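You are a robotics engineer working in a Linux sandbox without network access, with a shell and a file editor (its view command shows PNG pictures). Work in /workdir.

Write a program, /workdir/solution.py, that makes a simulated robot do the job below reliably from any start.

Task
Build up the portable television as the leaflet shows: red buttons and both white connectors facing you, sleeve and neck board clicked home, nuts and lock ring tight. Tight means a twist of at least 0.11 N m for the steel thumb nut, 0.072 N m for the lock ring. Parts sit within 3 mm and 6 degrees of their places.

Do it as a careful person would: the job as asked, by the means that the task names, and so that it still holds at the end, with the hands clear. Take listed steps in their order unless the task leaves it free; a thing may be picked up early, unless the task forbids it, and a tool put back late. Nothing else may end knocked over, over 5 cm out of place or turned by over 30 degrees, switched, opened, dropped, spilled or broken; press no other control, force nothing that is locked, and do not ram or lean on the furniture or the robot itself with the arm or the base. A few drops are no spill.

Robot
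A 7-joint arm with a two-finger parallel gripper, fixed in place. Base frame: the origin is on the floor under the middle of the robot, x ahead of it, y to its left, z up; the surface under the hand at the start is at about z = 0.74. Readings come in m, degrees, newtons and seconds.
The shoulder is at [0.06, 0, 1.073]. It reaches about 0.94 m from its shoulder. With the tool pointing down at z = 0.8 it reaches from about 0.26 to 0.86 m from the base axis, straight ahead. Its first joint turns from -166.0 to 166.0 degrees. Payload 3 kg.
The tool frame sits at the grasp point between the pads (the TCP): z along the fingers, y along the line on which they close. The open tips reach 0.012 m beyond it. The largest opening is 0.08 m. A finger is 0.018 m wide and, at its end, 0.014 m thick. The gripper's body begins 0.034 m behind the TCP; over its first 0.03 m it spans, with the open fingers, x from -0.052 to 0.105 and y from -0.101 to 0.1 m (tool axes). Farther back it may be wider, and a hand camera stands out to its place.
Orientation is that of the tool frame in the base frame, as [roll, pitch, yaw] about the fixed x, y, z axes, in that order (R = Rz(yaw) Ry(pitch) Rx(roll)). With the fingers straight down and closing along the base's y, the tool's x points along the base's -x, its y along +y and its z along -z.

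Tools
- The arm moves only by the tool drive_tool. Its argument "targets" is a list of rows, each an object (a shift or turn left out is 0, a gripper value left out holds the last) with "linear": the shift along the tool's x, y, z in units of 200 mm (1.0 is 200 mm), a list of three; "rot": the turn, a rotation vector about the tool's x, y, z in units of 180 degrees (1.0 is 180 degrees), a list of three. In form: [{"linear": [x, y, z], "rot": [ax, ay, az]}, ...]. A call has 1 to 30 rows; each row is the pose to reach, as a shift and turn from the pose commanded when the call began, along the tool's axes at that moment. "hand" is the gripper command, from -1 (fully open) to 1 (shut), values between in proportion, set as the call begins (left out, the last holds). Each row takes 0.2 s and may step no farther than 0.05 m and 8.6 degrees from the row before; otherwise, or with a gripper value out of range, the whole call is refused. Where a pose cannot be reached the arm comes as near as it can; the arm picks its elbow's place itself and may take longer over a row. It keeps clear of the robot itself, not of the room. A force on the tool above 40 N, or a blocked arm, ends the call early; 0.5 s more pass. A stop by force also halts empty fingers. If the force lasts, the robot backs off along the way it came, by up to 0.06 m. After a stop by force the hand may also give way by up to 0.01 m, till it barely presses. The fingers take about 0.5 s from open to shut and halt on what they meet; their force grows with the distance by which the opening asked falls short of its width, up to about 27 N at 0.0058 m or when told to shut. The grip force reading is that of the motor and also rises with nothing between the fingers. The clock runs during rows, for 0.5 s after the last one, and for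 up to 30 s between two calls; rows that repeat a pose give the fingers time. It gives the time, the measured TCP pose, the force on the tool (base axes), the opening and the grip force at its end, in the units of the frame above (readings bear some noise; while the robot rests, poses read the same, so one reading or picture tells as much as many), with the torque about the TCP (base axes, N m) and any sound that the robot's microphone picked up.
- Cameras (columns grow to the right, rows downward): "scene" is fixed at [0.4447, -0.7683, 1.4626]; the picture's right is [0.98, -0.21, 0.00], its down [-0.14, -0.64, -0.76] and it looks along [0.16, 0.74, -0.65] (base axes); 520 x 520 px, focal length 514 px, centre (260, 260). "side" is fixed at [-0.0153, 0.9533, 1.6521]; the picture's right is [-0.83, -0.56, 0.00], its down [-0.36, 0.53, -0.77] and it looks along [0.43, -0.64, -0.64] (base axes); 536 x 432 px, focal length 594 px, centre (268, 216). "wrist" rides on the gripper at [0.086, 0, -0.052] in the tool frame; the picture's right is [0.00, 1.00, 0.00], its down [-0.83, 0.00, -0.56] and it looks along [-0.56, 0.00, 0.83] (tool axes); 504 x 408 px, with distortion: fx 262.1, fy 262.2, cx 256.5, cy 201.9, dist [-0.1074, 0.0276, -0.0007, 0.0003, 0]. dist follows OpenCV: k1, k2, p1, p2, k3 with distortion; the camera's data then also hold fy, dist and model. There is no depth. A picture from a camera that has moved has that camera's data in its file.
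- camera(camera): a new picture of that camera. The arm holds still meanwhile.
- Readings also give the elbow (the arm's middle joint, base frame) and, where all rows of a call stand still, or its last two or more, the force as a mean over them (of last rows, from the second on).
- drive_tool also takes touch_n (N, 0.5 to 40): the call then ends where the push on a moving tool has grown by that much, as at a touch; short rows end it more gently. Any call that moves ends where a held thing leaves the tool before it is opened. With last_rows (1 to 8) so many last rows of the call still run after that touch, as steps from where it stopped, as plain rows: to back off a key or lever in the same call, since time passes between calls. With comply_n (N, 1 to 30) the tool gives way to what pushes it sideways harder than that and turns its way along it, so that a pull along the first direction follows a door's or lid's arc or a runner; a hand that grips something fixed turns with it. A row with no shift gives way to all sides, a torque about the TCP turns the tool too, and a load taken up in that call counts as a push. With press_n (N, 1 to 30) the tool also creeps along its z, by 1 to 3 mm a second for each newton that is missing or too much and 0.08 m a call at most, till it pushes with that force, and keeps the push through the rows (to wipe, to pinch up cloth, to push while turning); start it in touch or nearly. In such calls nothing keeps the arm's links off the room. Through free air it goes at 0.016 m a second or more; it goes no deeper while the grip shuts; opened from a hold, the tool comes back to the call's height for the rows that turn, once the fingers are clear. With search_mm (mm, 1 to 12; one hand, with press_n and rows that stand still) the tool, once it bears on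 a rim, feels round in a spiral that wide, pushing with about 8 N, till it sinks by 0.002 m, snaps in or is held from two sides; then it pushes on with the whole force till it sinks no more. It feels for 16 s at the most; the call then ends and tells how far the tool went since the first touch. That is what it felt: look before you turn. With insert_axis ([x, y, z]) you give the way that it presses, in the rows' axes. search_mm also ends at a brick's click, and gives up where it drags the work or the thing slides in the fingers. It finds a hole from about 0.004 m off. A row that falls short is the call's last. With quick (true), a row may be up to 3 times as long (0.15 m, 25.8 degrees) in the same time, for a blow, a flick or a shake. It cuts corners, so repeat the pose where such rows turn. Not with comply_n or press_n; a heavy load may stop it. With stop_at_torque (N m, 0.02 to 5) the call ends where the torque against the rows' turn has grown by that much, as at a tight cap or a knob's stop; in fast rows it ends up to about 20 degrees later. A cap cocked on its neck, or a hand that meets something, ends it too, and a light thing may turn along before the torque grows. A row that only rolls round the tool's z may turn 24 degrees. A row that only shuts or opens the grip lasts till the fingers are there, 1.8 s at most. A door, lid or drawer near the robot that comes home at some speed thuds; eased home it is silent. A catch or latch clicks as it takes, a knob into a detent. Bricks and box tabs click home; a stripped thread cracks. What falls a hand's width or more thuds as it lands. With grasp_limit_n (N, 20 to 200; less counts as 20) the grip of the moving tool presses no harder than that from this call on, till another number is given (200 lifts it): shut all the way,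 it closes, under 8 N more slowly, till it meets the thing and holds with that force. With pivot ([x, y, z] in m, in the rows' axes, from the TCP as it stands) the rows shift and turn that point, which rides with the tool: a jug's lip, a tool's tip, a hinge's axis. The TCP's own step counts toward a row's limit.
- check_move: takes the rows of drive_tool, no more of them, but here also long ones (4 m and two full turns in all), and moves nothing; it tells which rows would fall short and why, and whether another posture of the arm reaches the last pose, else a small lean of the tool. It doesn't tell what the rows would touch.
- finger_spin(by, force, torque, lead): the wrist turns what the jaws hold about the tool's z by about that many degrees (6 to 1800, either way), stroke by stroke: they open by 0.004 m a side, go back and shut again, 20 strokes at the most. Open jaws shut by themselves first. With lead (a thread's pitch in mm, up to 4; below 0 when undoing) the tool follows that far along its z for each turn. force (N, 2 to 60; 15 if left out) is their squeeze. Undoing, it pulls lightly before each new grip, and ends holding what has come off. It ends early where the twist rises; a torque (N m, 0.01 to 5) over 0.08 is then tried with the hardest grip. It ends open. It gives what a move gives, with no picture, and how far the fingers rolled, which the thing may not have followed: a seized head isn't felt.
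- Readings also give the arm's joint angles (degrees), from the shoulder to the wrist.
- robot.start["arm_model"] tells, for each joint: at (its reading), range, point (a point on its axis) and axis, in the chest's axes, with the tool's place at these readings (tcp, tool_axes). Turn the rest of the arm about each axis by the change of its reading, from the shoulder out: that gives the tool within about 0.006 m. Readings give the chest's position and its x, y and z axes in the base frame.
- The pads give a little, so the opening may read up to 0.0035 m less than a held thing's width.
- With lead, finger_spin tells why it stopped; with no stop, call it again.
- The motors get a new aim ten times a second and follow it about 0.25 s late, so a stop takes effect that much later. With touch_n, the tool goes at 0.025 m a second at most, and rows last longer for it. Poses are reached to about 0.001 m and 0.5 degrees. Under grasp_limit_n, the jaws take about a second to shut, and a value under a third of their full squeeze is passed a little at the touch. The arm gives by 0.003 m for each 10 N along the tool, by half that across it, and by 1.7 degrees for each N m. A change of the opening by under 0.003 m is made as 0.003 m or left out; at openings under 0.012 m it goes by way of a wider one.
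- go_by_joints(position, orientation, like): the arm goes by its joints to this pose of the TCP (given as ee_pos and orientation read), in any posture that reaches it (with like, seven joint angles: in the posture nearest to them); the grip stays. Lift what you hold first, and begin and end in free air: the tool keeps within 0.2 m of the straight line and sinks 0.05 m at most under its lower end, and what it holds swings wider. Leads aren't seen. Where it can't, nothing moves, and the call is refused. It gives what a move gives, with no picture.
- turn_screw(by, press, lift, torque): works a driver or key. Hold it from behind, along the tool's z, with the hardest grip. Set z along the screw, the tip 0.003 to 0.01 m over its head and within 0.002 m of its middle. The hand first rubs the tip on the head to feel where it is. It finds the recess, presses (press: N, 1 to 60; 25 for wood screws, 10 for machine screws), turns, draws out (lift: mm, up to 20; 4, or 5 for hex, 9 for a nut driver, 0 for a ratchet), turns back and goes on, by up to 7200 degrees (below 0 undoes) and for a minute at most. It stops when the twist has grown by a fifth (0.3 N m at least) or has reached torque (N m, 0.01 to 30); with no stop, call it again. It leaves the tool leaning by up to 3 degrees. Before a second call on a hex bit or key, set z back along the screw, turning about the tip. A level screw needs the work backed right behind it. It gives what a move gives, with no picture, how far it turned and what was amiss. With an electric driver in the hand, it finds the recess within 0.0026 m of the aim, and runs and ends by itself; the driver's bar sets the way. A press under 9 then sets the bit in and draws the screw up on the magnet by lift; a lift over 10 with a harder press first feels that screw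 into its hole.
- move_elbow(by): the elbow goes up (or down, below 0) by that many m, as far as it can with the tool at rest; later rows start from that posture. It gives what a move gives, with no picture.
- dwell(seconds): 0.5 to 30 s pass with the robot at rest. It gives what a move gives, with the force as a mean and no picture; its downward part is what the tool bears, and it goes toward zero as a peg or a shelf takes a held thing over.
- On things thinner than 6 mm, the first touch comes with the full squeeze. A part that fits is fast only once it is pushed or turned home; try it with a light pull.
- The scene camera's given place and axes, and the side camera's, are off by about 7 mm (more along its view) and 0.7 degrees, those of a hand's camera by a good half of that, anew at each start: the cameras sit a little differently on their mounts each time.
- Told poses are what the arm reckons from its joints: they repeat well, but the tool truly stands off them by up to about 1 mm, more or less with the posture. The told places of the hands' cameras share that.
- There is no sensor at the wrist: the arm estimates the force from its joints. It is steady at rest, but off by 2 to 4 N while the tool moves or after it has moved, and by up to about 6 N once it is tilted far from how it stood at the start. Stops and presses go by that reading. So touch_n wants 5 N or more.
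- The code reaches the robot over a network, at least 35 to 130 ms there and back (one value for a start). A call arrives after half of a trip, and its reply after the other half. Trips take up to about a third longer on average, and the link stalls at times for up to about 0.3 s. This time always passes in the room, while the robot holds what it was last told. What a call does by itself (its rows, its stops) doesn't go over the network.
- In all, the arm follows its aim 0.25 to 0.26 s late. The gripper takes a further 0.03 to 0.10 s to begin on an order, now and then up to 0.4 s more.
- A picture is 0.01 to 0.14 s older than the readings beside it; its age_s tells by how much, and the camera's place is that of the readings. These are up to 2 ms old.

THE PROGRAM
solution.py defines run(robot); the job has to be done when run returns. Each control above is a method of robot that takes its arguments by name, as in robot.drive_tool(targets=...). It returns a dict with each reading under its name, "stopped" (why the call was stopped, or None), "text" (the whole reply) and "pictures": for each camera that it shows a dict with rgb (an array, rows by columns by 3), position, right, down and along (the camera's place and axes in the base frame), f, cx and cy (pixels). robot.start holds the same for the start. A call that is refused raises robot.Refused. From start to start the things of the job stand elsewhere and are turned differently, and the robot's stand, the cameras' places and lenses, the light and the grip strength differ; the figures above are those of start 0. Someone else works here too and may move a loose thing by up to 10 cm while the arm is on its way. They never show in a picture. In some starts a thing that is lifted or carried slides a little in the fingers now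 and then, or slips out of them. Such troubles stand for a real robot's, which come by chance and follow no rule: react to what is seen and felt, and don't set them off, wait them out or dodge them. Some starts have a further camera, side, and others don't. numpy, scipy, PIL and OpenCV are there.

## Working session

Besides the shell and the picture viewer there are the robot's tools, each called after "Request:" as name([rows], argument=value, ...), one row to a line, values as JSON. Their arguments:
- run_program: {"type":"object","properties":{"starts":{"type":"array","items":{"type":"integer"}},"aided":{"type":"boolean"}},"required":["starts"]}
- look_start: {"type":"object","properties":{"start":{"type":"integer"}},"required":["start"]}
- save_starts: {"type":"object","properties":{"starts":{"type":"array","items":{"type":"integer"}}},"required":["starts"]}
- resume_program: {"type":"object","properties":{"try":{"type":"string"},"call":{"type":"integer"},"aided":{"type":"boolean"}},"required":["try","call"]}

Start 0 reads:
time: 0.0
ee_pos: [0.3876, 0.1361, 1.1012]
orientation: [-180.0, 0.0, 180.0]
wrist_force: [0.0, 0.0, 0.0]
torque: [0.0, 0.0, 0.0]
opening: 0.08
grip_force: 0.0
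joint angles: [22.1, -36.2, 0.4, 148.4, 0.3, 67.8, 22.2]
elbow: [-0.051, -0.044, 1.377]
chest position: [0.0001, -0.0, 1.0732]
chest axes: [[1.0, 0.0, 0.0], [0.0, 1.0, 0.0], [0.0, 0.0, 1.0]]
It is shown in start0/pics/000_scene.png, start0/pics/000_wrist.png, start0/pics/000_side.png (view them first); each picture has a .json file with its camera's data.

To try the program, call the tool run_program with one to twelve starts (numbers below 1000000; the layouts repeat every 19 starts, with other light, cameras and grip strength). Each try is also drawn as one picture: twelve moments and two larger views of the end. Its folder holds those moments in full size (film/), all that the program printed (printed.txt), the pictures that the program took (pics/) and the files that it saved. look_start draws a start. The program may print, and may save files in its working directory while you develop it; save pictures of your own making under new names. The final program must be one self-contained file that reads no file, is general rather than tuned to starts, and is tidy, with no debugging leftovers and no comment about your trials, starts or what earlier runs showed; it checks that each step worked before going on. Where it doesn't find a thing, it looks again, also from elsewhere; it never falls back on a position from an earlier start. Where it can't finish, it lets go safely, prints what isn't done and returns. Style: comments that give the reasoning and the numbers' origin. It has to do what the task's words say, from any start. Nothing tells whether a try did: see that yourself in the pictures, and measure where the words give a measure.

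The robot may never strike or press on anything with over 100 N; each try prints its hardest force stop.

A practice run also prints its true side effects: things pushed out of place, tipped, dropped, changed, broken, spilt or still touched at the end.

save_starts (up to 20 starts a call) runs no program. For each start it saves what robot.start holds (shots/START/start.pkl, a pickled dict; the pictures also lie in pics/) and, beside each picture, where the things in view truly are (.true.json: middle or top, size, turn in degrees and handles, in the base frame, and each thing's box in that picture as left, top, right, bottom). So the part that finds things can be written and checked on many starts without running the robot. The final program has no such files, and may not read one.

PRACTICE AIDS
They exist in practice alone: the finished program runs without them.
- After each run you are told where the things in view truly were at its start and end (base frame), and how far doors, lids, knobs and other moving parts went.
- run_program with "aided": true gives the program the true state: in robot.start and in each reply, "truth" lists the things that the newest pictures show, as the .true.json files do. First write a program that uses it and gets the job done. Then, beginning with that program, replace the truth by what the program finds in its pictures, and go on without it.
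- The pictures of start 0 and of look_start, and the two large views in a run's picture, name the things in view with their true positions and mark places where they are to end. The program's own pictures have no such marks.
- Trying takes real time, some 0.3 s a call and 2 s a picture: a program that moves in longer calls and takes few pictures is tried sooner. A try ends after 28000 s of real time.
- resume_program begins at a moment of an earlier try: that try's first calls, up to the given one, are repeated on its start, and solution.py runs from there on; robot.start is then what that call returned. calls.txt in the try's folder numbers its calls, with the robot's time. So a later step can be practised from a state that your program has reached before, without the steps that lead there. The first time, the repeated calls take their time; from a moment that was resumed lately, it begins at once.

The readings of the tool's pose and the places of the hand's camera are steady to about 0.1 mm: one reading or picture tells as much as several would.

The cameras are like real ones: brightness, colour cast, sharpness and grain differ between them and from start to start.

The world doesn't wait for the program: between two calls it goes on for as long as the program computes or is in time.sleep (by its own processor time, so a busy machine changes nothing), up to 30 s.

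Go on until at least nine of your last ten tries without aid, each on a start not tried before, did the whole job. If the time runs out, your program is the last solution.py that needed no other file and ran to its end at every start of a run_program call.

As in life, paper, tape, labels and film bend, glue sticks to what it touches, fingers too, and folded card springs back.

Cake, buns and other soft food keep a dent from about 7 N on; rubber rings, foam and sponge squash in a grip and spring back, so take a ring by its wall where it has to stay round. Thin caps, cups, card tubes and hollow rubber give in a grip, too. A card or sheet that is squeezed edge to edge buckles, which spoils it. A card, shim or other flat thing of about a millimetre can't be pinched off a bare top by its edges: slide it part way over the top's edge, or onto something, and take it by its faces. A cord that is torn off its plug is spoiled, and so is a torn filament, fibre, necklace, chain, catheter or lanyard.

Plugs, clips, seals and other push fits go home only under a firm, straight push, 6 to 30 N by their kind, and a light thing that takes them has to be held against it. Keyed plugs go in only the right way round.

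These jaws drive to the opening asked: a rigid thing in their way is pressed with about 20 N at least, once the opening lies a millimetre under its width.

```bash
cd /workdir; ls -laR . | head -50; nproc; free -g; python3 -c "import cv2, scipy, numpy; print(cv2.__version__, scipy.__version__, numpy.__version__)"
```

```text
.:
total 16
drwxr-xr-x  4 agent agent 4096 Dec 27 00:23 .
drwxr-xr-x 22 root  root  4096 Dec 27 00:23 ..
drwxr-xr-x  2 agent agent 4096 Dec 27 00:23 pics
drwxr-xr-x  3 agent agent 4096 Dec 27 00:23 start0

./pics:
total 8
drwxr-xr-x 2 agent agent 4096 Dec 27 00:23 .
drwxr-xr-x 4 agent agent 4096 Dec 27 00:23 ..

./start0:
total 12
drwxr-xr-x 3 agent agent 4096 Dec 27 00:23 .
drwxr-xr-x 4 agent agent 4096 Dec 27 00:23 ..
drwxr-xr-x 2 agent agent 4096 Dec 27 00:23 pics

./start0/pics:
total 1076
drwxr-xr-x 2 agent agent   4096 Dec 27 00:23 .
drwxr-xr-x 3 agent agent   4096 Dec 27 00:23 ..
-rw-r--r-- 1 agent agent    198 Jan  1  1970 000_scene.json
-rw-r--r-- 1 agent agent 416941 Jan  1  1970 000_scene.png
-rw-r--r-- 1 agent agent    198 Jan  1  1970 000_side.json
-rw-r--r-- 1 agent agent 385018 Jan  1  1970 000_side.png
-rw-r--r-- 1 agent agent    272 Jan  1  1970 000_wrist.json
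-rw-r--r-- 1 agent agent 275470 Jan  1  1970 000_wrist.png
2
               total        used        free      shared  buff/cache   available
Mem:               3           0           3           0           0           3
Swap:              0           0           0
4.12.0 1.16.1 2.3.5
```

View /workdir/start0/pics/000_scene.png

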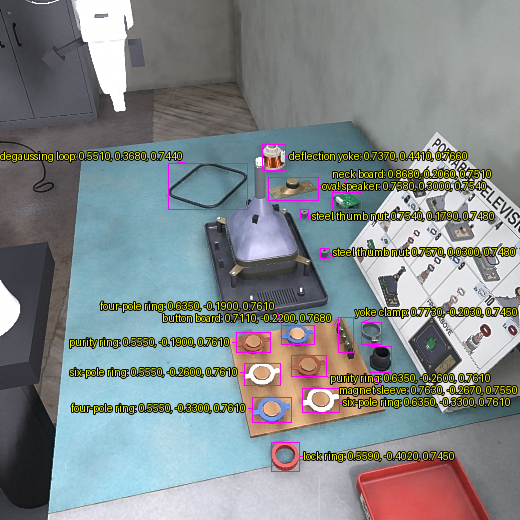

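View /workdir/start0/pics/000_wrist.png

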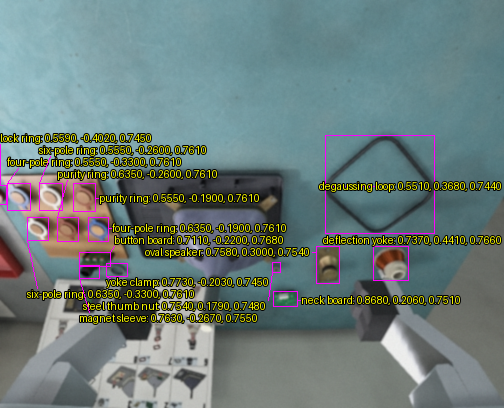

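View /workdir/start0/pics/000_side.png

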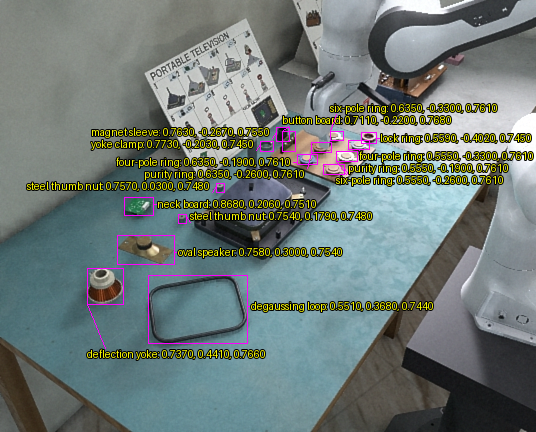

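Request:
save_starts(starts=[0,1,2,3,4,5,6,7,8,9,10,11,12,13,14,15,16,17,18])

```text
shots/0: start.pkl, pics/000_scene.true.json, pics/000_wrist.true.json, pics/000_side.true.json
shots/1: start.pkl, pics/000_scene.true.json, pics/000_wrist.true.json, pics/000_side.true.json
shots/2: start.pkl, pics/000_scene.true.json, pics/000_wrist.true.json, pics/000_side.true.json
shots/3: start.pkl, pics/000_scene.true.json, pics/000_wrist.true.json, pics/000_side.true.json
shots/4: start.pkl, pics/000_scene.true.json, pics/000_wrist.true.json, pics/000_side.true.json
shots/5: start.pkl, pics/000_scene.true.json, pics/000_wrist.true.json, pics/000_side.true.json
shots/6: start.pkl, pics/000_scene.true.json, pics/000_wrist.true.json, pics/000_side.true.json
shots/7: start.pkl, pics/000_scene.true.json, pics/000_wrist.true.json, pics/000_side.true.json
shots/8: start.pkl, pics/000_scene.true.json, pics/000_wrist.true.json, pics/000_side.true.json
shots/9: start.pkl, pics/000_scene.true.json, pics/000_wrist.true.json, pics/000_side.true.json
shots/10: start.pkl, pics/000_scene.true.json, pics/000_wrist.true.json, pics/000_side.true.json
shots/11: start.pkl, pics/000_scene.true.json, pics/000_wrist.true.json, pics/000_side.true.json
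shots/12: start.pkl, pics/000_scene.true.json, pics/000_wrist.true.json, pics/000_side.true.json
shots/13: start.pkl, pics/000_scene.true.json, pics/000_wrist.true.json, pics/000_side.true.json
shots/14: start.pkl, pics/000_scene.true.json, pics/000_wrist.true.json, pics/000_side.true.json
shots/15: start.pkl, pics/000_scene.true.json, pics/000_wrist.true.json, pics/000_side.true.json
shots/16: start.pkl, pics/000_scene.true.json, pics/000_wrist.true.json, pics/000_side.true.json
shots/17: start.pkl, pics/000_scene.true.json, pics/000_wrist.true.json, pics/000_side.true.json
shots/18: start.pkl, pics/000_scene.true.json, pics/000_wrist.true.json, pics/000_side.true.json
```

```bash
cd /workdir; cat start0/pics/*.json; ls -R shots | head -40
```

```text
{"position": [0.4447, -0.7683, 1.4626], "right": [0.9778, -0.2095, 0.0], "down": [-0.1371, -0.6398, -0.7562], "along": [0.1584, 0.7394, -0.6544], "f": 514.0, "cx": 260.0, "cy": 260.0, "age_s": 0.11}{"position": [-0.0153, 0.9533, 1.6521], "right": [-0.8256, -0.5643, 0.0], "down": [-0.36, 0.5266, -0.7701], "along": [0.4346, -0.6358, -0.6379], "f": 593.5, "cx": 268.0, "cy": 216.0, "age_s": 0.108}{"position": [0.3006, 0.1359, 1.1535], "right": [-0.0011, 1.0, 0.001], "down": [0.8271, 0.0004, 0.5619], "along": [0.562, 0.0014, -0.8271], "f": 262.1, "cx": 256.5, "cy": 201.9, "fy": 262.2, "dist": [-0.1074, 0.0276, -0.0007, 0.0003, 0], "model": "radial", "age_s": 0.098}shots:
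0
1
10
11
12
13
14
15
16
17
18
2
3
4
5
6
7
8
9

shots/0:
pics
start.pkl

shots/0/pics:
000_scene.json
000_scene.png
000_scene.true.json
000_side.json
000_side.png
000_side.true.json
000_wrist.json
000_wrist.png
000_wrist.true.json

shots/1:
pics
start.pkl
```

```bash
cd /workdir; python3 -c "
import json,pickle
d=json.load(open('shots/0/pics/000_scene.true.json'))
print(type(d))
for t in (d if isinstance(d,list) else d.items()): print(t)
s=pickle.load(open('shots/0/start.pkl','rb'))
for k,v in s.items():
    if k!='pictures': print(k,v)
for k,v in s['pictures'].items(): print(k,{a:(b if a!='rgb' else b.shape) for a,b in v.items()})
"
```

```text
<class 'dict'>
('time_s', 0.0)
('things', [{'name': 'oval speaker', 'centre': [0.758, 0.3, 0.754], 'size': [0.05, 0.118, 0.028], 'yaw': -81.0, 'tilt': 0, 'foot_top_z': [0.74, 0.768], 'box': [268, 177, 318, 200]}, {'name': 'button board', 'centre': [0.711, -0.22, 0.768], 'size': [0.06, 0.009, 0.04], 'yaw': -90.0, 'tilt': 1, 'foot_top_z': [0.748, 0.788], 'box': [338, 317, 353, 352]}, {'name': 'degaussing loop', 'centre': [0.551, 0.368, 0.744], 'size': [0.19, 0.156, 0.011], 'yaw': 49.0, 'tilt': 0, 'foot_top_z': [0.738, 0.75], 'box': [168, 163, 247, 209]}, {'name': 'deflection yoke', 'centre': [0.737, 0.441, 0.766], 'size': [0.072, 0.072, 0.052], 'yaw': 73.0, 'tilt': 0, 'foot_top_z': [0.74, 0.792], 'box': [262, 144, 285, 170]}, {'name': 'yoke clamp', 'centre': [0.773, -0.203, 0.745], 'size': [0.044, 0.036, 0.01], 'yaw': -97.0, 'tilt': 0, 'foot_top_z': [0.74, 0.75], 'box': [361, 322, 381, 344]}, {'name': 'purity ring', 'centre': [0.635, -0.26, 0.761], 'size': [0.042, 0.06, 0.003], 'yaw': -90.0, 'tilt': 0, 'foot_top_z': [0.76, 0.763], 'box': [291, 355, 326, 376]}, {'name': 'purity ring', 'centre': [0.555, -0.19, 0.761], 'size': [0.042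, 0.06, 0.003], 'yaw': -90.0, 'tilt': 0, 'foot_top_z': [0.76, 0.763], 'box': [236, 332, 270, 352]}, {'name': 'four-pole ring', 'centre': [0.555, -0.33, 0.761], 'size': [0.042, 0.06, 0.003], 'yaw': -90.0, 'tilt': 0, 'foot_top_z': [0.76, 0.763], 'box': [252, 397, 291, 422]}, {'name': 'four-pole ring', 'centre': [0.635, -0.19, 0.761], 'size': [0.042, 0.06, 0.003], 'yaw': -90.0, 'tilt': 0, 'foot_top_z': [0.76, 0.763], 'box': [281, 325, 314, 344]}, {'name': 'six-pole ring', 'centre': [0.555, -0.26, 0.761], 'size': [0.042, 0.06, 0.003], 'yaw': -90.0, 'tilt': 0, 'foot_top_z': [0.76, 0.763], 'box': [244, 363, 280, 385]}, {'name': 'six-pole ring', 'centre': [0.635, -0.33, 0.761], 'size': [0.042, 0.06, 0.003], 'yaw': -90.0, 'tilt': 0, 'foot_top_z': [0.76, 0.763], 'box': [302, 388, 339, 412]}, {'name': 'steel thumb nut', 'centre': [0.757, 0.03, 0.748], 'size': [0.018, 0.017, 0.016], 'yaw': 20.0, 'tilt': 0, 'foot_top_z': [0.74, 0.756], 'box': [320, 248, 329, 258]}, {'name': 'steel thumb nut', 'centre': [0.754, 0.179, 0.748], 'size': [0.018, 0.017, 0.016], 'yaw': 60.0, 'tilt': 0, 'foot_top_z': [0.74, 0.756], 'box': [300, 209, 308, 219]}, {'name': 'magnet sleeve', 'centre': [0.763, -0.267, 0.755], 'size': [0.038, 0.038, 0.03], 'yaw': 172.0, 'tilt': 0, 'foot_top_z': [0.74, 0.769], 'box': [369, 346, 391, 372]}, {'name': 'lock ring', 'centre': [0.559, -0.402, 0.745], 'size': [0.04, 0.04, 0.011], 'yaw': -115.0, 'tilt': 0, 'foot_top_z': [0.74, 0.751], 'box': [271, 442, 299, 471]}, {'name': 'neck board', 'centre': [0.868, 0.206, 0.751], 'size': [0.052, 0.052, 0.023], 'yaw': -75.0, 'tilt': 0, 'foot_top_z': [0.74, 0.763], 'box': [332, 192, 361, 209]}])
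stopped None
text time: 0.0
ee_pos: [0.3876, 0.1361, 1.1012]
orientation: [-180.0, 0.0, 180.0]
wrist_force: [0.0, 0.0, 0.0]
torque: [0.0, 0.0, 0.0]
opening: 0.08
grip_force: 0.0
joint angles: [22.1, -36.2, 0.4, 148.4, 0.3, 67.8, 22.2]
elbow: [-0.051, -0.044, 1.377]
chest position: [0.0001, -0.0, 1.0732]
chest axes: [[1.0, 0.0, 0.0], [0.0, 1.0, 0.0], [0.0, 0.0, 1.0]]
time 0.0
ee_pos [0.3876, 0.1361, 1.1012]
orientation [-180.0, 0.0, 180.0]
wrist_force [0.0, 0.0, 0.0]
torque [0.0, 0.0, 0.0]
opening 0.08
grip_force 0.0
joint angles [22.1, -36.2, 0.4, 148.4, 0.3, 67.8, 22.2]
elbow [-0.051, -0.044, 1.377]
chest position [0.0001, -0.0, 1.0732]
chest axes [[1.0, 0.0, 0.0], [0.0, 1.0, 0.0], [0.0, 0.0, 1.0]]
arm_model {'at': [22.05, -36.19, 0.43, 148.37, 0.33, 67.84, 22.23], 'range': [[-164.0, 164.0], [-99.0, 99.0], [-164.0, 164.0], [6.0, 174.0], [-164.0, 164.0], [-33.0, 179.0], [-209.0, 119.0]], 'point': [[0.06, 0.0, 0.0], [0.06, 0.0, 0.0], [-0.113, -0.0701, 0.255], [-0.0515, -0.0445, 0.3037], [0.3062, 0.1026, 0.2352], [0.3062, 0.1026, 0.2352], [0.3876, 0.1361, 0.1282]], 'axis': [[0.0, 0.0, 1.0], [-0.3754, 0.9268, 0.0], [-0.5473, -0.2217, 0.807], [-0.3811, 0.9245, -0.0045], [0.8568, 0.3514, -0.3774], [-0.3791, 0.9254, 0.0008], [-0.0006, 0.0007, -1.0]], 'slides': [False, False, False, False, False, False, False], 'tcp': [0.3875, 0.1361, 0.0282], 'tool_axes': [[-1.0, -0.0008, 0.0006], [-0.0008, 1.0, 0.0007], [-0.0006, 0.0007, -1.0]]}
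scene {'position': array([ 0.4447, -0.7683,  1.4626]), 'right': array([ 0.9778, -0.2095,  0.    ]), 'down': array([-0.1371, -0.6398, -0.7562]), 'along': array([ 0.1584,  0.7394, -0.6544]), 'f': 514.0, 'cx': 260.0, 'cy': 260.0, 'age_s': 0.11, 'rgb': (520, 520, 3)}
wrist {'position': array([0.3006, 0.1359, 1.1535]), 'right': array([-0.0011,  1.    ,  0.001 ]), 'down': array([8.271e-01, 4.000e-04, 5.619e-01]), 'along': array([ 0.562 ,  0.0014, -0.8271]), 'f': 262.1, 'cx': 256.5, 'cy': 201.9, 'fy': 262.2, 'dist': array([-0.1074,  0.0276, -0.0007,  0.0003,  0.    ]), 'model': 'radial', 'age_s': 0.098, 'rgb': (408, 504, 3)}
side {'position': array([-0.0153,  0.9533,  1.6521]), 'right': array([-0.8256, -0.5643,  0.    ]), 'down': array([-0.36  ,  0.5266, -0.7701]), 'along': array([ 0.4346, -0.6358, -0.6379]), 'f': 593.5, 'cx': 268.0, 'cy': 216.0, 'age_s': 0.108, 'rgb': (432, 536, 3)}
```

View /workdir/shots/0/pics/000_scene.png

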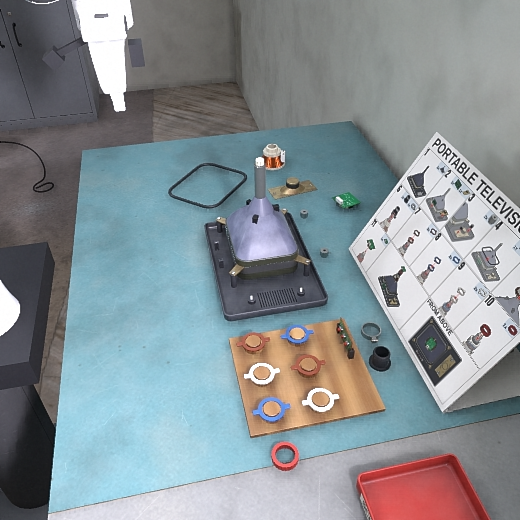

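```bash
cd /workdir; mkdir -p tmp; cat > montage.py <<'E'
import sys, cv2, numpy as np
def montage(paths, cols, out, size=None, labels=None):
    ims=[cv2.imread(p) if isinstance(p,str) else p for p in paths]
    if size is None: size=(max(i.shape[1] for i in ims), max(i.shape[0] for i in ims))
    rows=(len(ims)+cols-1)//cols
    M=np.zeros((rows*size[1],cols*size[0],3),np.uint8)
    for k,i in enumerate(ims):
        s=min(size[0]/i.shape[1],size[1]/i.shape[0])
        i=cv2.resize(i,None,fx=s,fy=s,interpolation=cv2.INTER_CUBIC if s>1 else cv2.INTER_AREA)[:size[1],:size[0]].copy()
        if labels: cv2.putText(i,str(labels[k]),(4,16),0,0.5,(0,255,255),1)
        M[k//cols*size[1]:k//cols*size[1]+i.shape[0],k%cols*size[0]:k%cols*size[0]+i.shape[1]]=i
    cv2.imwrite(out,M)
if __name__=='__main__':
    montage(sys.argv[3:],int(sys.argv[2]),sys.argv[1],labels=[p[-30:] for p in sys.argv[3:]])
E
python3 montage.py tmp/m1.png 3 shots/{1,2,3,4,5,6,7,8,9}/pics/000_scene.png; python3 montage.py tmp/m2.png 3 shots/{10,11,12,13,14,15,16,17,18}/pics/000_scene.png
```

```text
(no output)
```

View /workdir/tmp/m1.png

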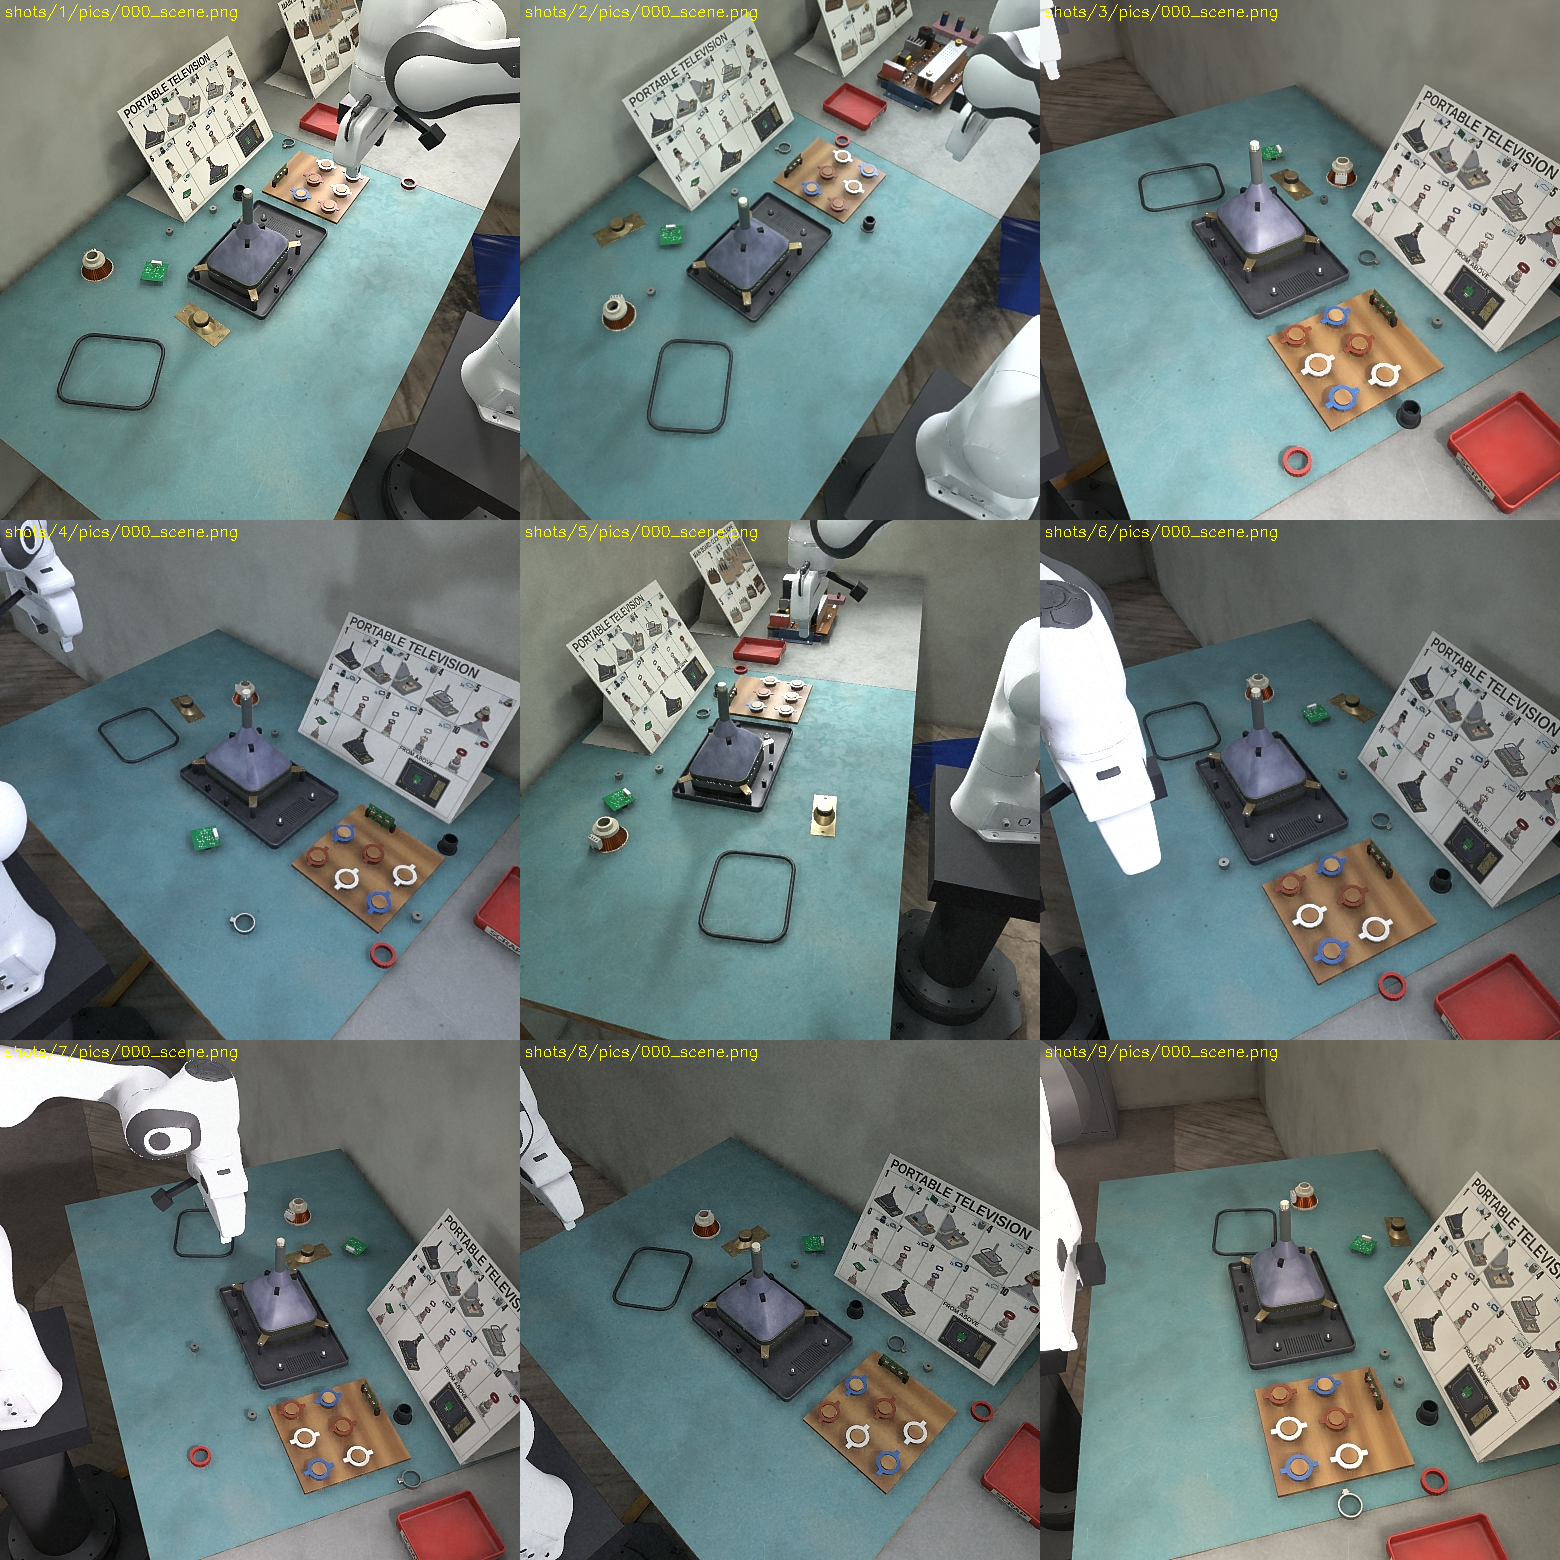

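View /workdir/tmp/m2.png

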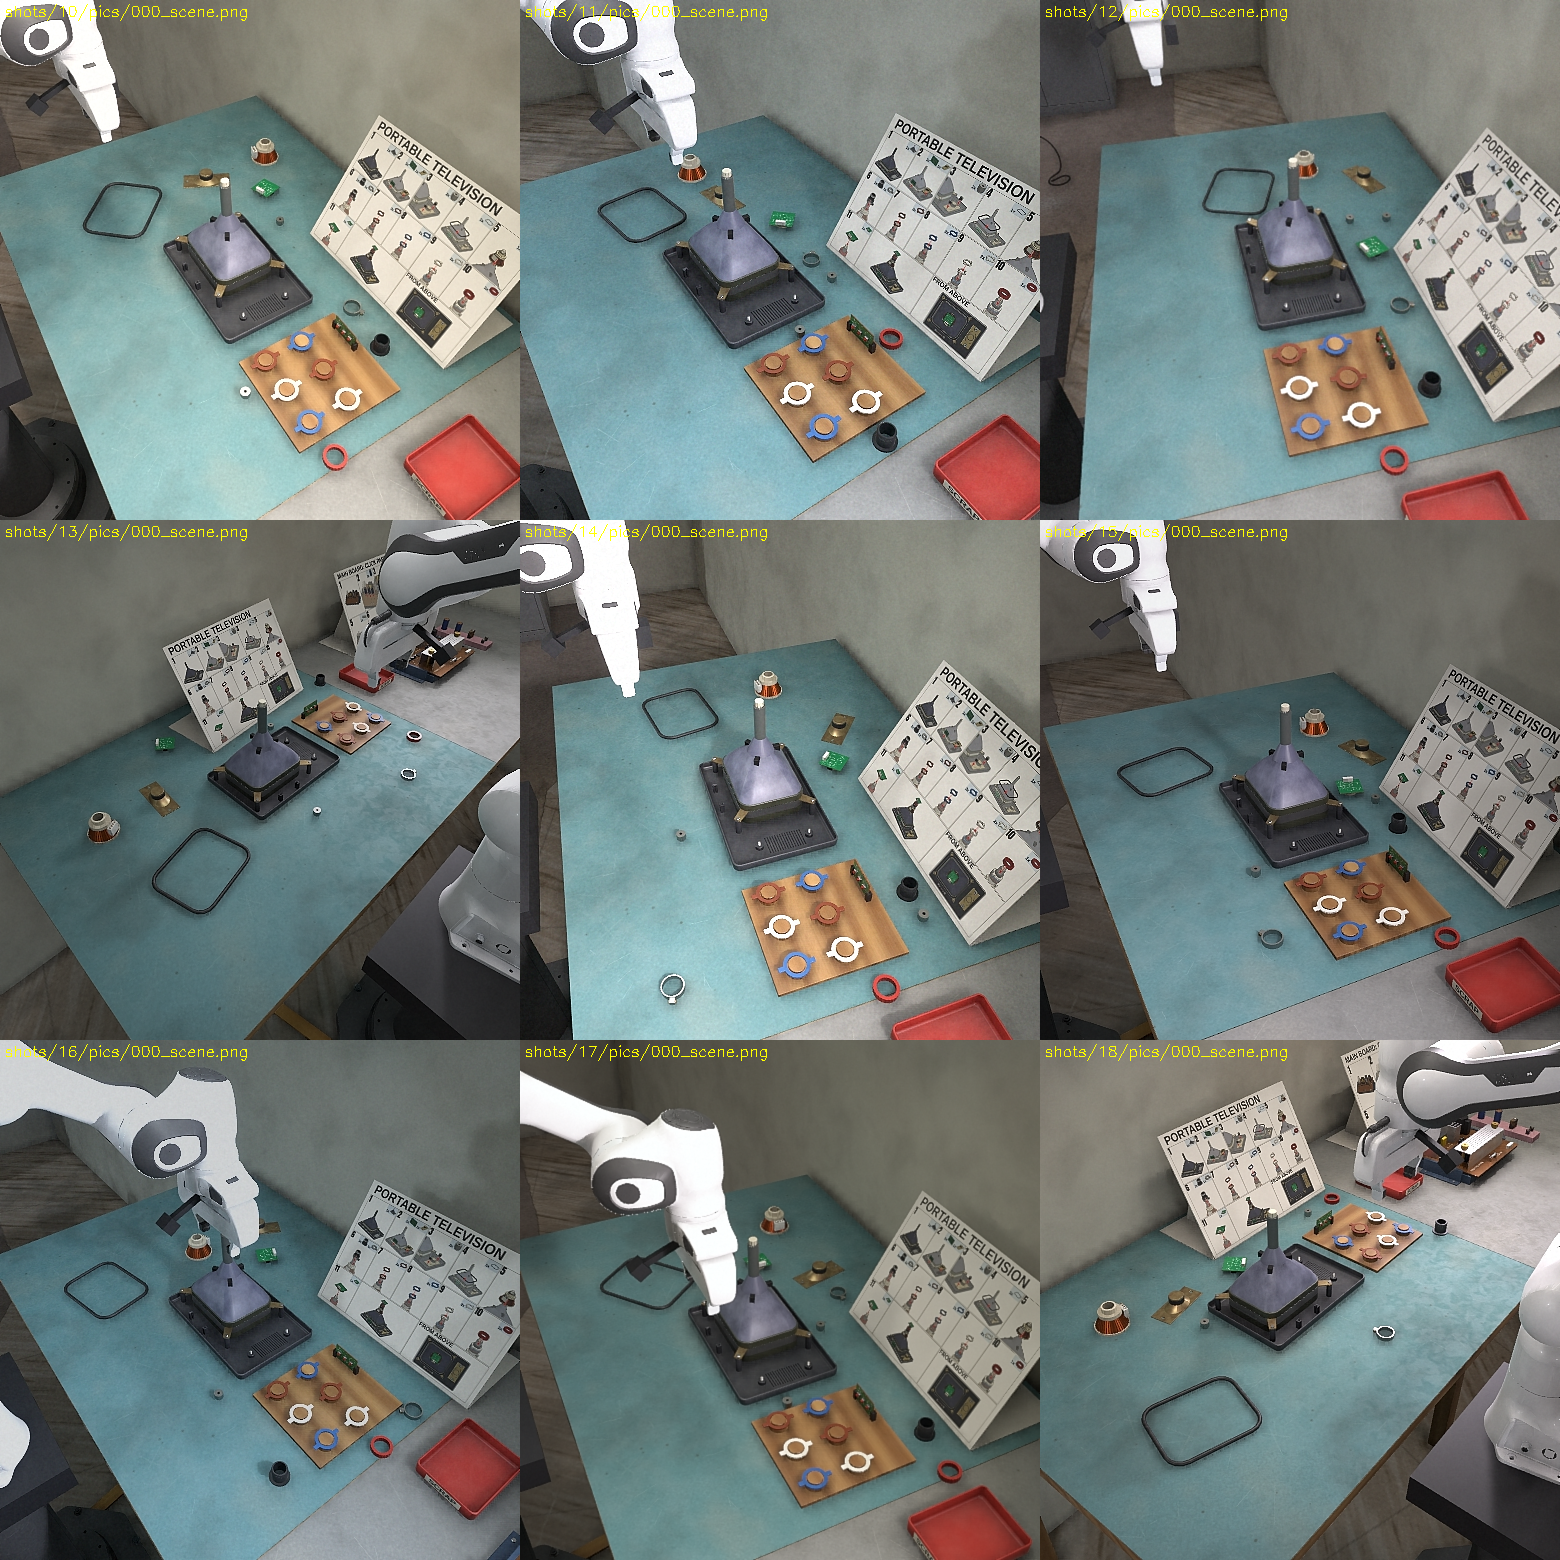

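```bash
cd /workdir; python3 -c "
import json,pickle,glob,collections
T=collections.defaultdict(list)
for s in range(19):
    seen={}
    for f in sorted(glob.glob(f'shots/{s}/pics/*.true.json')):
        for t in json.load(open(f))['things']:
            seen[(t['name'],tuple(t['centre']))]=t
    for (n,c),t in seen.items(): T[n].append((s,c,t['yaw']))
    st=pickle.load(open(f'shots/{s}/start.pkl','rb'))
    w=st['pictures']['wrist']
    print(s,st['ee_pos'],st['orientation'],st['chest position'],round(w['f']),w['rgb'].shape,w['dist'][:2],list(st['pictures']),st['pictures']['scene']['rgb'].shape)
for n,v in T.items():
    if 'pole' in n or 'purity' in n: continue
    print(n,' '.join(f'{s}:({c[0]:.2f},{c[1]:.2f},{y:.0f})' for s,c,y in v))
print([ (s,c) for s,c,y in T['button board']])
"
```

```text
0 [0.3876, 0.1361, 1.1012] [-180.0, 0.0, 180.0] [0.0001, -0.0, 1.0732] 262 (408, 504, 3) [-0.1074  0.0276] ['scene', 'wrist', 'side'] (520, 520, 3)
1 [0.4207, -0.0221, 1.122] [180.0, -0.1, -179.9] [-0.0001, 0.0, 1.0732] 262 (408, 504, 3) [-0.1074  0.0276] ['scene', 'wrist', 'side'] (520, 520, 3)
2 [0.3286, -0.357, 1.0996] [-180.0, 0.0, -180.0] [0.0001, -0.0, 1.073] 262 (408, 504, 3) [-0.1074  0.0276] ['scene', 'wrist', 'side'] (520, 520, 3)
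3 [0.3643, 0.425, 1.0636] [180.0, 0.0, 180.0] [0.0, 0.0001, 1.0731] 262 (408, 504, 3) [-0.1074  0.0276] ['scene', 'wrist', 'side'] (520, 520, 3)
4 [0.4158, 0.3344, 1.0487] [180.0, 0.0, -180.0] [-0.0001, -0.0001, 1.0731] 262 (408, 504, 3) [-0.1074  0.0276] ['scene', 'wrist', 'side'] (520, 520, 3)
5 [0.4783, -0.1146, 1.0637] [-179.9, 0.0, -180.0] [-0.0, 0.0001, 1.073] 262 (408, 504, 3) [-0.1074  0.0276] ['scene', 'wrist', 'side'] (520, 520, 3)
6 [0.3393, -0.3676, 1.0489] [180.0, 0.0, -180.0] [-0.0002, 0.0, 1.0729] 262 (408, 504, 3) [-0.1074  0.0276] ['scene', 'wrist', 'side'] (520, 520, 3)
7 [0.4787, -0.0376, 1.1163] [-179.9, 0.1, -179.9] [0.0001, 0.0001, 1.0729] 262 (408, 504, 3) [-0.1074  0.0276] ['scene', 'wrist', 'side'] (520, 520, 3)
8 [0.3883, 0.2909, 1.0433] [180.0, 0.0, 180.0] [0.0, -0.0, 1.0731] 262 (408, 504, 3) [-0.1074  0.0276] ['scene', 'wrist', 'side'] (520, 520, 3)
9 [0.2998, -0.3661, 1.0518] [-179.9, 0.1, 180.0] [0.0, 0.0, 1.0729] 262 (408, 504, 3) [-0.1074  0.0276] ['scene', 'wrist', 'side'] (520, 520, 3)
10 [0.4662, 0.1337, 1.032] [180.0, 0.0, 180.0] [-0.0001, -0.0, 1.0731] 262 (408, 504, 3) [-0.1074  0.0276] ['scene', 'wrist', 'side'] (520, 520, 3)
11 [0.5375, -0.0289, 1.0257] [180.0, 0.0, 180.0] [0.0002, -0.0001, 1.0731] 262 (408, 504, 3) [-0.1074  0.0276] ['scene', 'wrist', 'side'] (520, 520, 3)
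12 [0.4085, 0.2584, 1.0672] [180.0, 0.0, -179.9] [0.0001, -0.0001, 1.073] 262 (408, 504, 3) [-0.1074  0.0276] ['scene', 'wrist', 'side'] (520, 520, 3)
13 [0.4003, -0.0952, 1.088] [180.0, -0.1, -180.0] [0.0001, 0.0001, 1.0731] 262 (408, 504, 3) [-0.1074  0.0276] ['scene', 'wrist', 'side'] (520, 520, 3)
14 [0.4036, 0.0397, 1.0621] [-180.0, 0.0, 180.0] [0.0001, 0.0001, 1.0729] 262 (408, 504, 3) [-0.1074  0.0276] ['scene', 'wrist', 'side'] (520, 520, 3)
15 [0.4177, 0.0722, 1.0541] [180.0, -0.1, -180.0] [0.0, -0.0003, 1.0729] 262 (408, 504, 3) [-0.1074  0.0276] ['scene', 'wrist', 'side'] (520, 520, 3)
16 [0.5553, -0.0643, 1.0361] [-180.0, 0.0, -180.0] [0.0001, -0.0, 1.073] 262 (408, 504, 3) [-0.1074  0.0276] ['scene', 'wrist', 'side'] (520, 520, 3)
17 [0.4569, -0.1634, 1.0354] [-179.9, 0.0, -179.9] [0.0001, -0.0, 1.0729] 262 (408, 504, 3) [-0.1074  0.0276] ['scene', 'wrist', 'side'] (520, 520, 3)
18 [0.3801, -0.0096, 1.1146] [179.9, 0.0, 179.9] [0.0001, 0.0, 1.0729] 262 (408, 504, 3) [-0.1074  0.0276] ['scene', 'wrist', 'side'] (520, 520, 3)
oval speaker 0:(0.76,0.30,-81) 1:(0.62,0.20,-97) 2:(0.93,0.04,-17) 3:(0.78,0.26,2) 4:(0.69,0.32,165) 5:(0.39,0.10,7) 6:(0.92,0.05,-166) 7:(0.76,0.18,-84) 8:(0.77,0.22,-95) 9:(0.94,0.08,168) 10:(0.71,0.20,64) 11:(0.72,0.16,-171) 12:(0.86,0.26,-162) 13:(0.75,0.26,86) 14:(0.87,0.17,139) 15:(0.88,0.04,13) 16:(0.88,0.24,-119) 17:(0.84,0.14,-78) 18:(0.78,0.16,-169)
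button board 0:(0.71,-0.22,-90) 1:(0.71,-0.27,-90) 2:(0.71,-0.37,-90) 3:(0.71,-0.17,-90) 4:(0.71,-0.27,-90) 5:(0.71,-0.27,-90) 6:(0.71,-0.37,-90) 7:(0.71,-0.27,-90) 8:(0.71,-0.27,-90) 9:(0.71,-0.37,-90) 10:(0.71,-0.37,-90) 11:(0.71,-0.37,-90) 12:(0.71,-0.27,-90) 13:(0.71,-0.27,-90) 14:(0.71,-0.27,-90) 15:(0.71,-0.37,-90) 16:(0.71,-0.27,-90) 17:(0.71,-0.27,-90) 18:(0.71,-0.27,-90)
degaussing loop 0:(0.55,0.37,49) 1:(0.70,0.38,26) 2:(0.53,0.21,-56) 3:(0.55,0.38,-13) 4:(0.54,0.32,82) 5:(0.48,0.33,97) 6:(0.53,0.17,-95) 7:(0.55,0.35,70) 8:(0.53,0.29,34) 9:(0.58,0.16,79) 10:(0.49,0.20,48) 11:(0.54,0.20,99) 12:(0.55,0.28,69) 13:(0.52,0.31,104) 14:(0.52,0.36,99) 15:(0.44,0.15,-166) 16:(0.42,0.27,102) 17:(0.47,0.28,-51) 18:(0.51,0.35,73)
deflection yoke 0:(0.74,0.44,73) 1:(0.91,0.21,61) 2:(0.76,0.19,46) 3:(0.89,0.21,-38) 4:(0.83,0.24,165) 5:(0.79,0.28,161) 6:(0.75,0.21,-166) 7:(0.80,0.33,-66) 8:(0.72,0.33,138) 9:(0.75,0.26,-90) 10:(0.89,0.20,-105) 11:(0.71,0.29,142) 12:(0.72,0.33,141) 13:(0.75,0.41,-62) 14:(0.76,0.38,-84) 15:(0.83,0.19,-102) 16:(0.68,0.26,106) 17:(0.84,0.37,-2) 18:(0.84,0.29,-11)
yoke clamp 0:(0.77,-0.20,-97) 1:(0.78,-0.42,89) 2:(0.79,-0.42,41) 3:(0.78,-0.04,-66) 4:(0.36,-0.23,118) 5:(0.77,-0.19,-110) 6:(0.78,-0.29,-78) 7:(0.71,-0.45,168) 8:(0.78,-0.23,-97) 9:(0.62,-0.55,90) 10:(0.78,-0.32,-65) 11:(0.77,-0.14,47) 12:(0.79,-0.17,-7) 13:(0.36,-0.25,-103) 14:(0.37,-0.35,-103) 15:(0.44,-0.42,118) 16:(0.73,-0.43,139) 17:(0.84,0.06,-89) 18:(0.39,-0.05,10)
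steel thumb nut 0:(0.76,0.03,20) 0:(0.75,0.18,60) 1:(0.84,0.04,18) 1:(0.80,-0.08,-121) 2:(0.74,0.11,-80) 2:(0.79,-0.22,165) 3:(0.78,-0.23,-13) 3:(0.80,0.16,172) 4:(0.77,0.08,-135) 4:(0.58,-0.44,-151) 5:(0.78,0.06,-54) 5:(0.86,0.10,-60) 6:(0.47,-0.24,-157) 6:(0.78,-0.14,-161) 7:(0.48,-0.22,-128) 7:(0.42,-0.01,149) 8:(0.79,0.08,86) 8:(0.77,-0.31,52) 9:(0.77,-0.29,-111) 9:(0.77,-0.36,-6) 10:(0.49,-0.37,-171) 10:(0.79,-0.03,44) 11:(0.64,-0.30,34) 11:(0.77,-0.21,-143) 12:(0.77,0.10,-147) 12:(0.85,0.09,143) 13:(0.44,0.02,-56) 13:(0.76,-0.14,69) 14:(0.44,-0.05,154) 14:(0.79,-0.36,140) 15:(0.80,-0.15,41) 15:(0.48,-0.26,126) 16:(0.75,0.17,-171) 16:(0.46,-0.17,29) 17:(0.75,-0.03,116) 17:(0.59,-0.20,108) 18:(0.69,0.17,1) 18:(0.79,-0.30,-29)
magnet sleeve 0:(0.76,-0.27,172) 1:(0.77,-0.17,-46) 2:(0.47,-0.34,-4) 3:(0.63,-0.35,52) 4:(0.76,-0.40,-84) 5:(0.76,-0.30,56) 6:(0.79,-0.45,-110) 7:(0.77,-0.32,20) 8:(0.78,-0.12,-53) 9:(0.79,-0.43,-93) 10:(0.76,-0.42,57) 11:(0.63,-0.54,9) 12:(0.76,-0.35,-153) 13:(0.81,-0.44,159) 14:(0.79,-0.30,-111) 15:(0.79,-0.25,-18) 16:(0.45,-0.38,-24) 17:(0.79,-0.36,24) 18:(0.49,-0.45,53)
lock ring 0:(0.56,-0.40,-115) 1:(0.42,-0.45,-99) 2:(0.67,-0.54,105) 3:(0.45,-0.33,-74) 4:(0.49,-0.44,-4) 5:(0.75,-0.45,-48) 6:(0.61,-0.56,23) 7:(0.36,-0.27,162) 8:(0.77,-0.44,-98) 9:(0.75,-0.54,-83) 10:(0.56,-0.55,105) 11:(0.76,-0.40,-57) 12:(0.66,-0.45,15) 13:(0.43,-0.40,92) 14:(0.67,-0.45,-58) 15:(0.70,-0.55,149) 16:(0.63,-0.45,44) 17:(0.77,-0.45,-113) 18:(0.79,-0.40,128)
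neck board 0:(0.87,0.21,-75) 1:(0.79,0.15,25) 2:(0.82,-0.02,44) 3:(0.79,0.39,80) 4:(0.44,-0.05,61) 5:(0.82,0.17,-32) 6:(0.82,0.06,180) 7:(0.89,0.17,-60) 8:(0.87,0.09,49) 9:(0.83,0.03,139) 10:(0.82,0.09,-72) 11:(0.79,-0.00,-43) 12:(0.79,-0.00,-74) 13:(0.91,0.13,142) 14:(0.80,0.05,-137) 15:(0.77,-0.09,163) 16:(0.81,0.12,63) 17:(0.73,0.24,1) 18:(0.78,-0.02,-54)
[(0, (0.711, -0.22, 0.768)), (1, (0.711, -0.27, 0.768)), (2, (0.711, -0.37, 0.768)), (3, (0.711, -0.17, 0.768)), (4, (0.711, -0.27, 0.768)), (5, (0.711, -0.27, 0.768)), (6, (0.711, -0.37, 0.768)), (7, (0.711, -0.27, 0.768)), (8, (0.711, -0.27, 0.768)), (9, (0.711, -0.37, 0.768)), (10, (0.711, -0.37, 0.768)), (11, (0.711, -0.37, 0.768)), (12, (0.711, -0.27, 0.768)), (13, (0.711, -0.27, 0.768)), (14, (0.711, -0.27, 0.768)), (15, (0.711, -0.37, 0.768)), (16, (0.711, -0.27, 0.768)), (17, (0.711, -0.27, 0.768)), (18, (0.711, -0.27, 0.768))]
```

```bash
cd /workdir; cat > geo.py <<'E'
import numpy as np, cv2, json, pickle
def ray(c,u,v):
    if 'dist' in c:
        K=np.array([[c['f'],0,c['cx']],[0,c['fy'],c['cy']],[0,0,1.]])
        x,y=cv2.undistortPointsIter(np.array([[[u,v]]],float),K,np.array(c['dist'],float),None,None,(3,50,1e-9))[0,0]
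    else: x,y=(u-c['cx'])/c['f'],(v-c['cy'])/c['f']
    d=x*np.array(c['right'])+y*np.array(c['down'])+np.array(c['along'])
    return d/np.linalg.norm(d)
def onz(c,u,v,z):
    d=ray(c,u,v); p=np.array(c['position']); return p+d*(z-p[2])/d[2]
def tri(obs):
    A=np.zeros((3,3));b=np.zeros(3)
    for c,u,v in obs:
        d=ray(c,u,v);M=np.eye(3)-np.outer(d,d);A+=M;b+=M@np.array(c['position'])
    return np.linalg.solve(A,b)
def proj(c,P):
    P=np.asarray(P,float)-np.array(c['position'])
    z=P@np.array(c['along']);x=P@np.array(c['right'])/z;y=P@np.array(c['down'])/z
    if 'dist' in c:
        k1,k2,p1,p2,k3=c['dist'];r2=x*x+y*y;g=1+k1*r2+k2*r2*r2+k3*r2**3
        x,y=x*g+2*p1*x*y+p2*(r2+2*x*x),y*g+p1*(r2+2*y*y)+2*p2*x*y
    return np.stack([c['cx']+c['f']*x,c['cy']+c.get('fy',c['f'])*y],-1)
def load(p):
    p=p.replace('.png','');c=json.load(open(p+'.json'));c['rgb']=cv2.imread(p+'.png')[...,::-1].copy();return c
E
python3 -c "
from geo import *
a=load('shots/0/pics/000_scene');b=load('shots/0/pics/000_side')
print(onz(a,349,248,.74),onz(a,440,409,.74))
print(tri([(a,437,131),(b,143,65)]))
print('neck',tri([(a,260,161),(b,268,140)]))
for p in [(205,222),(226,318),(327,303),(290,212)]: print(onz(a,*p,.755))
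"

```

```text
[0.82022604 0.04658027 0.74      ] [ 0.82607672 -0.37080253  0.74      ]
[0.96459389 0.03545058 1.02073396]
neck [0.61076195 0.05497719 0.96885256]
[0.52025775 0.18832034 0.755     ]
[ 0.51955142 -0.11681912  0.755     ]
[ 0.71523996 -0.11896583  0.755     ]
[0.72138899 0.18552294 0.755     ]
```

Request:
look_start(start=4)

```text
time: 0.0
ee_pos: [0.4158, 0.3344, 1.0487]
orientation: [180.0, 0.0, -180.0]
wrist_force: [0.0, 0.0, 0.0]
torque: [0.0, 0.0, 0.0]
opening: 0.08
grip_force: 0.0
joint angles: [43.2, -8.6, 0.1, 131.9, 0.0, 56.7, 43.2]
elbow: [0.085, 0.0229, 1.398]
chest position: [-0.0001, -0.0001, 1.0731]
chest axes: [[1.0, 0.0004, 0.0], [-0.0004, 1.0, 0.0], [0.0, 0.0, 1.0]]
pictures: runs/002_start4/pics/000_scene.png, runs/002_start4/pics/000_wrist.png, runs/002_start4/pics/000_side.png
```

View /workdir/runs/002_start4/pics/000_scene.png

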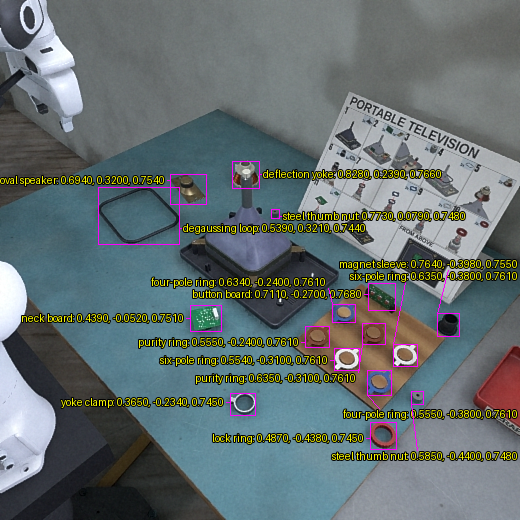

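```bash
cd /workdir; cat > lib0.py <<'E'
import numpy as np, cv2, time
from scipy.spatial.transform import Rotation as Rot
def Rz(a): return Rot.from_euler('z',a,degrees=True).as_matrix()
def Ry(a): return Rot.from_euler('y',a,degrees=True).as_matrix()
def Rx(a): return Rot.from_euler('x',a,degrees=True).as_matrix()
DOWN=np.diag([-1.,1,-1])
CAM=np.array([0.086,0,-0.052]); 
class Arm:
    def __init__(s,robot):
        s.r=robot; s.take(robot.start); s.sync()
    def take(s,o):
        s.o=o
        s.mp=np.array(o['ee_pos']); s.mR=Rot.from_euler('xyz',o['orientation'],degrees=True).as_matrix()
        return o
    def sync(s): s.p=s.mp.copy(); s.R=s.mR.copy()
    def go(s,p=None,R=None,step=0.045,astep=8.0,hold=0,**kw):
        p=s.p.copy() if p is None else np.array(p,float); R=s.R.copy() if R is None else R
        while True:
            d=s.R.T@(p-s.p); rv=Rot.from_matrix(s.R.T@R).as_rotvec()
            n=max(1,int(np.ceil(max(np.linalg.norm(d)/step,np.degrees(np.linalg.norm(rv))/astep))))
            m=min(n,30-hold)
            rows=[{'linear':list(d*k/n/0.2),'rot':list(rv*k/n/np.pi)} for k in range(1,m+1)]
            rows+=[rows[-1]]*hold
            o=s.take(s.r.drive_tool(targets=rows,**kw))
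            if o['stopped']:
                s.sync(); return o
            s.p=s.p+s.R@d*m/n; s.R=s.R@Rot.from_rotvec(rv*m/n).as_matrix()
            if m==n: return o
    def grip(s,w,rows=1,**kw):
        return s.take(s.r.drive_tool(targets=[{'linear':[0,0,0],'rot':[0,0,0]}]*rows,hand=float(1-2*w/0.08),**kw))
    def pic(s,name='wrist'):
        return s.r.camera(camera=name)['pictures'][name]
    def look(s,target,dist,yaw=0,pitch=0,off=0):
        R=Rz(yaw)@Ry(-pitch)@DOWN
        a=np.radians(34.2+off)
        along=R@np.array([-np.sin(a),0,np.cos(a)])
        s.go(np.array(target)-along*dist-R@CAM,R)
        return s.pic()
E
cat > solution.py <<'E'
exec(open('/workdir/lib0.py').read())
def run(robot):
    a=Arm(robot)
    o=a.go([0.5,-0.16,1.10]); print(o['text']); print(list(o.keys()), list(o['pictures'].keys()))
    a.look([0.895,-0.16,0.88],0.33,0,20,-8); print(a.o['text'])
    for y in (-0.03,-0.12,-0.21,-0.30):
        a.look([0.925,y,0.94],0.19,0,20,-10)
        print(a.o['text'])
    for y in (-0.30,-0.21,-0.12,-0.03):
        a.look([0.865,y,0.83],0.19,0,10,-10)
        print(a.o['text'])
E
```

```text
(no output)
```

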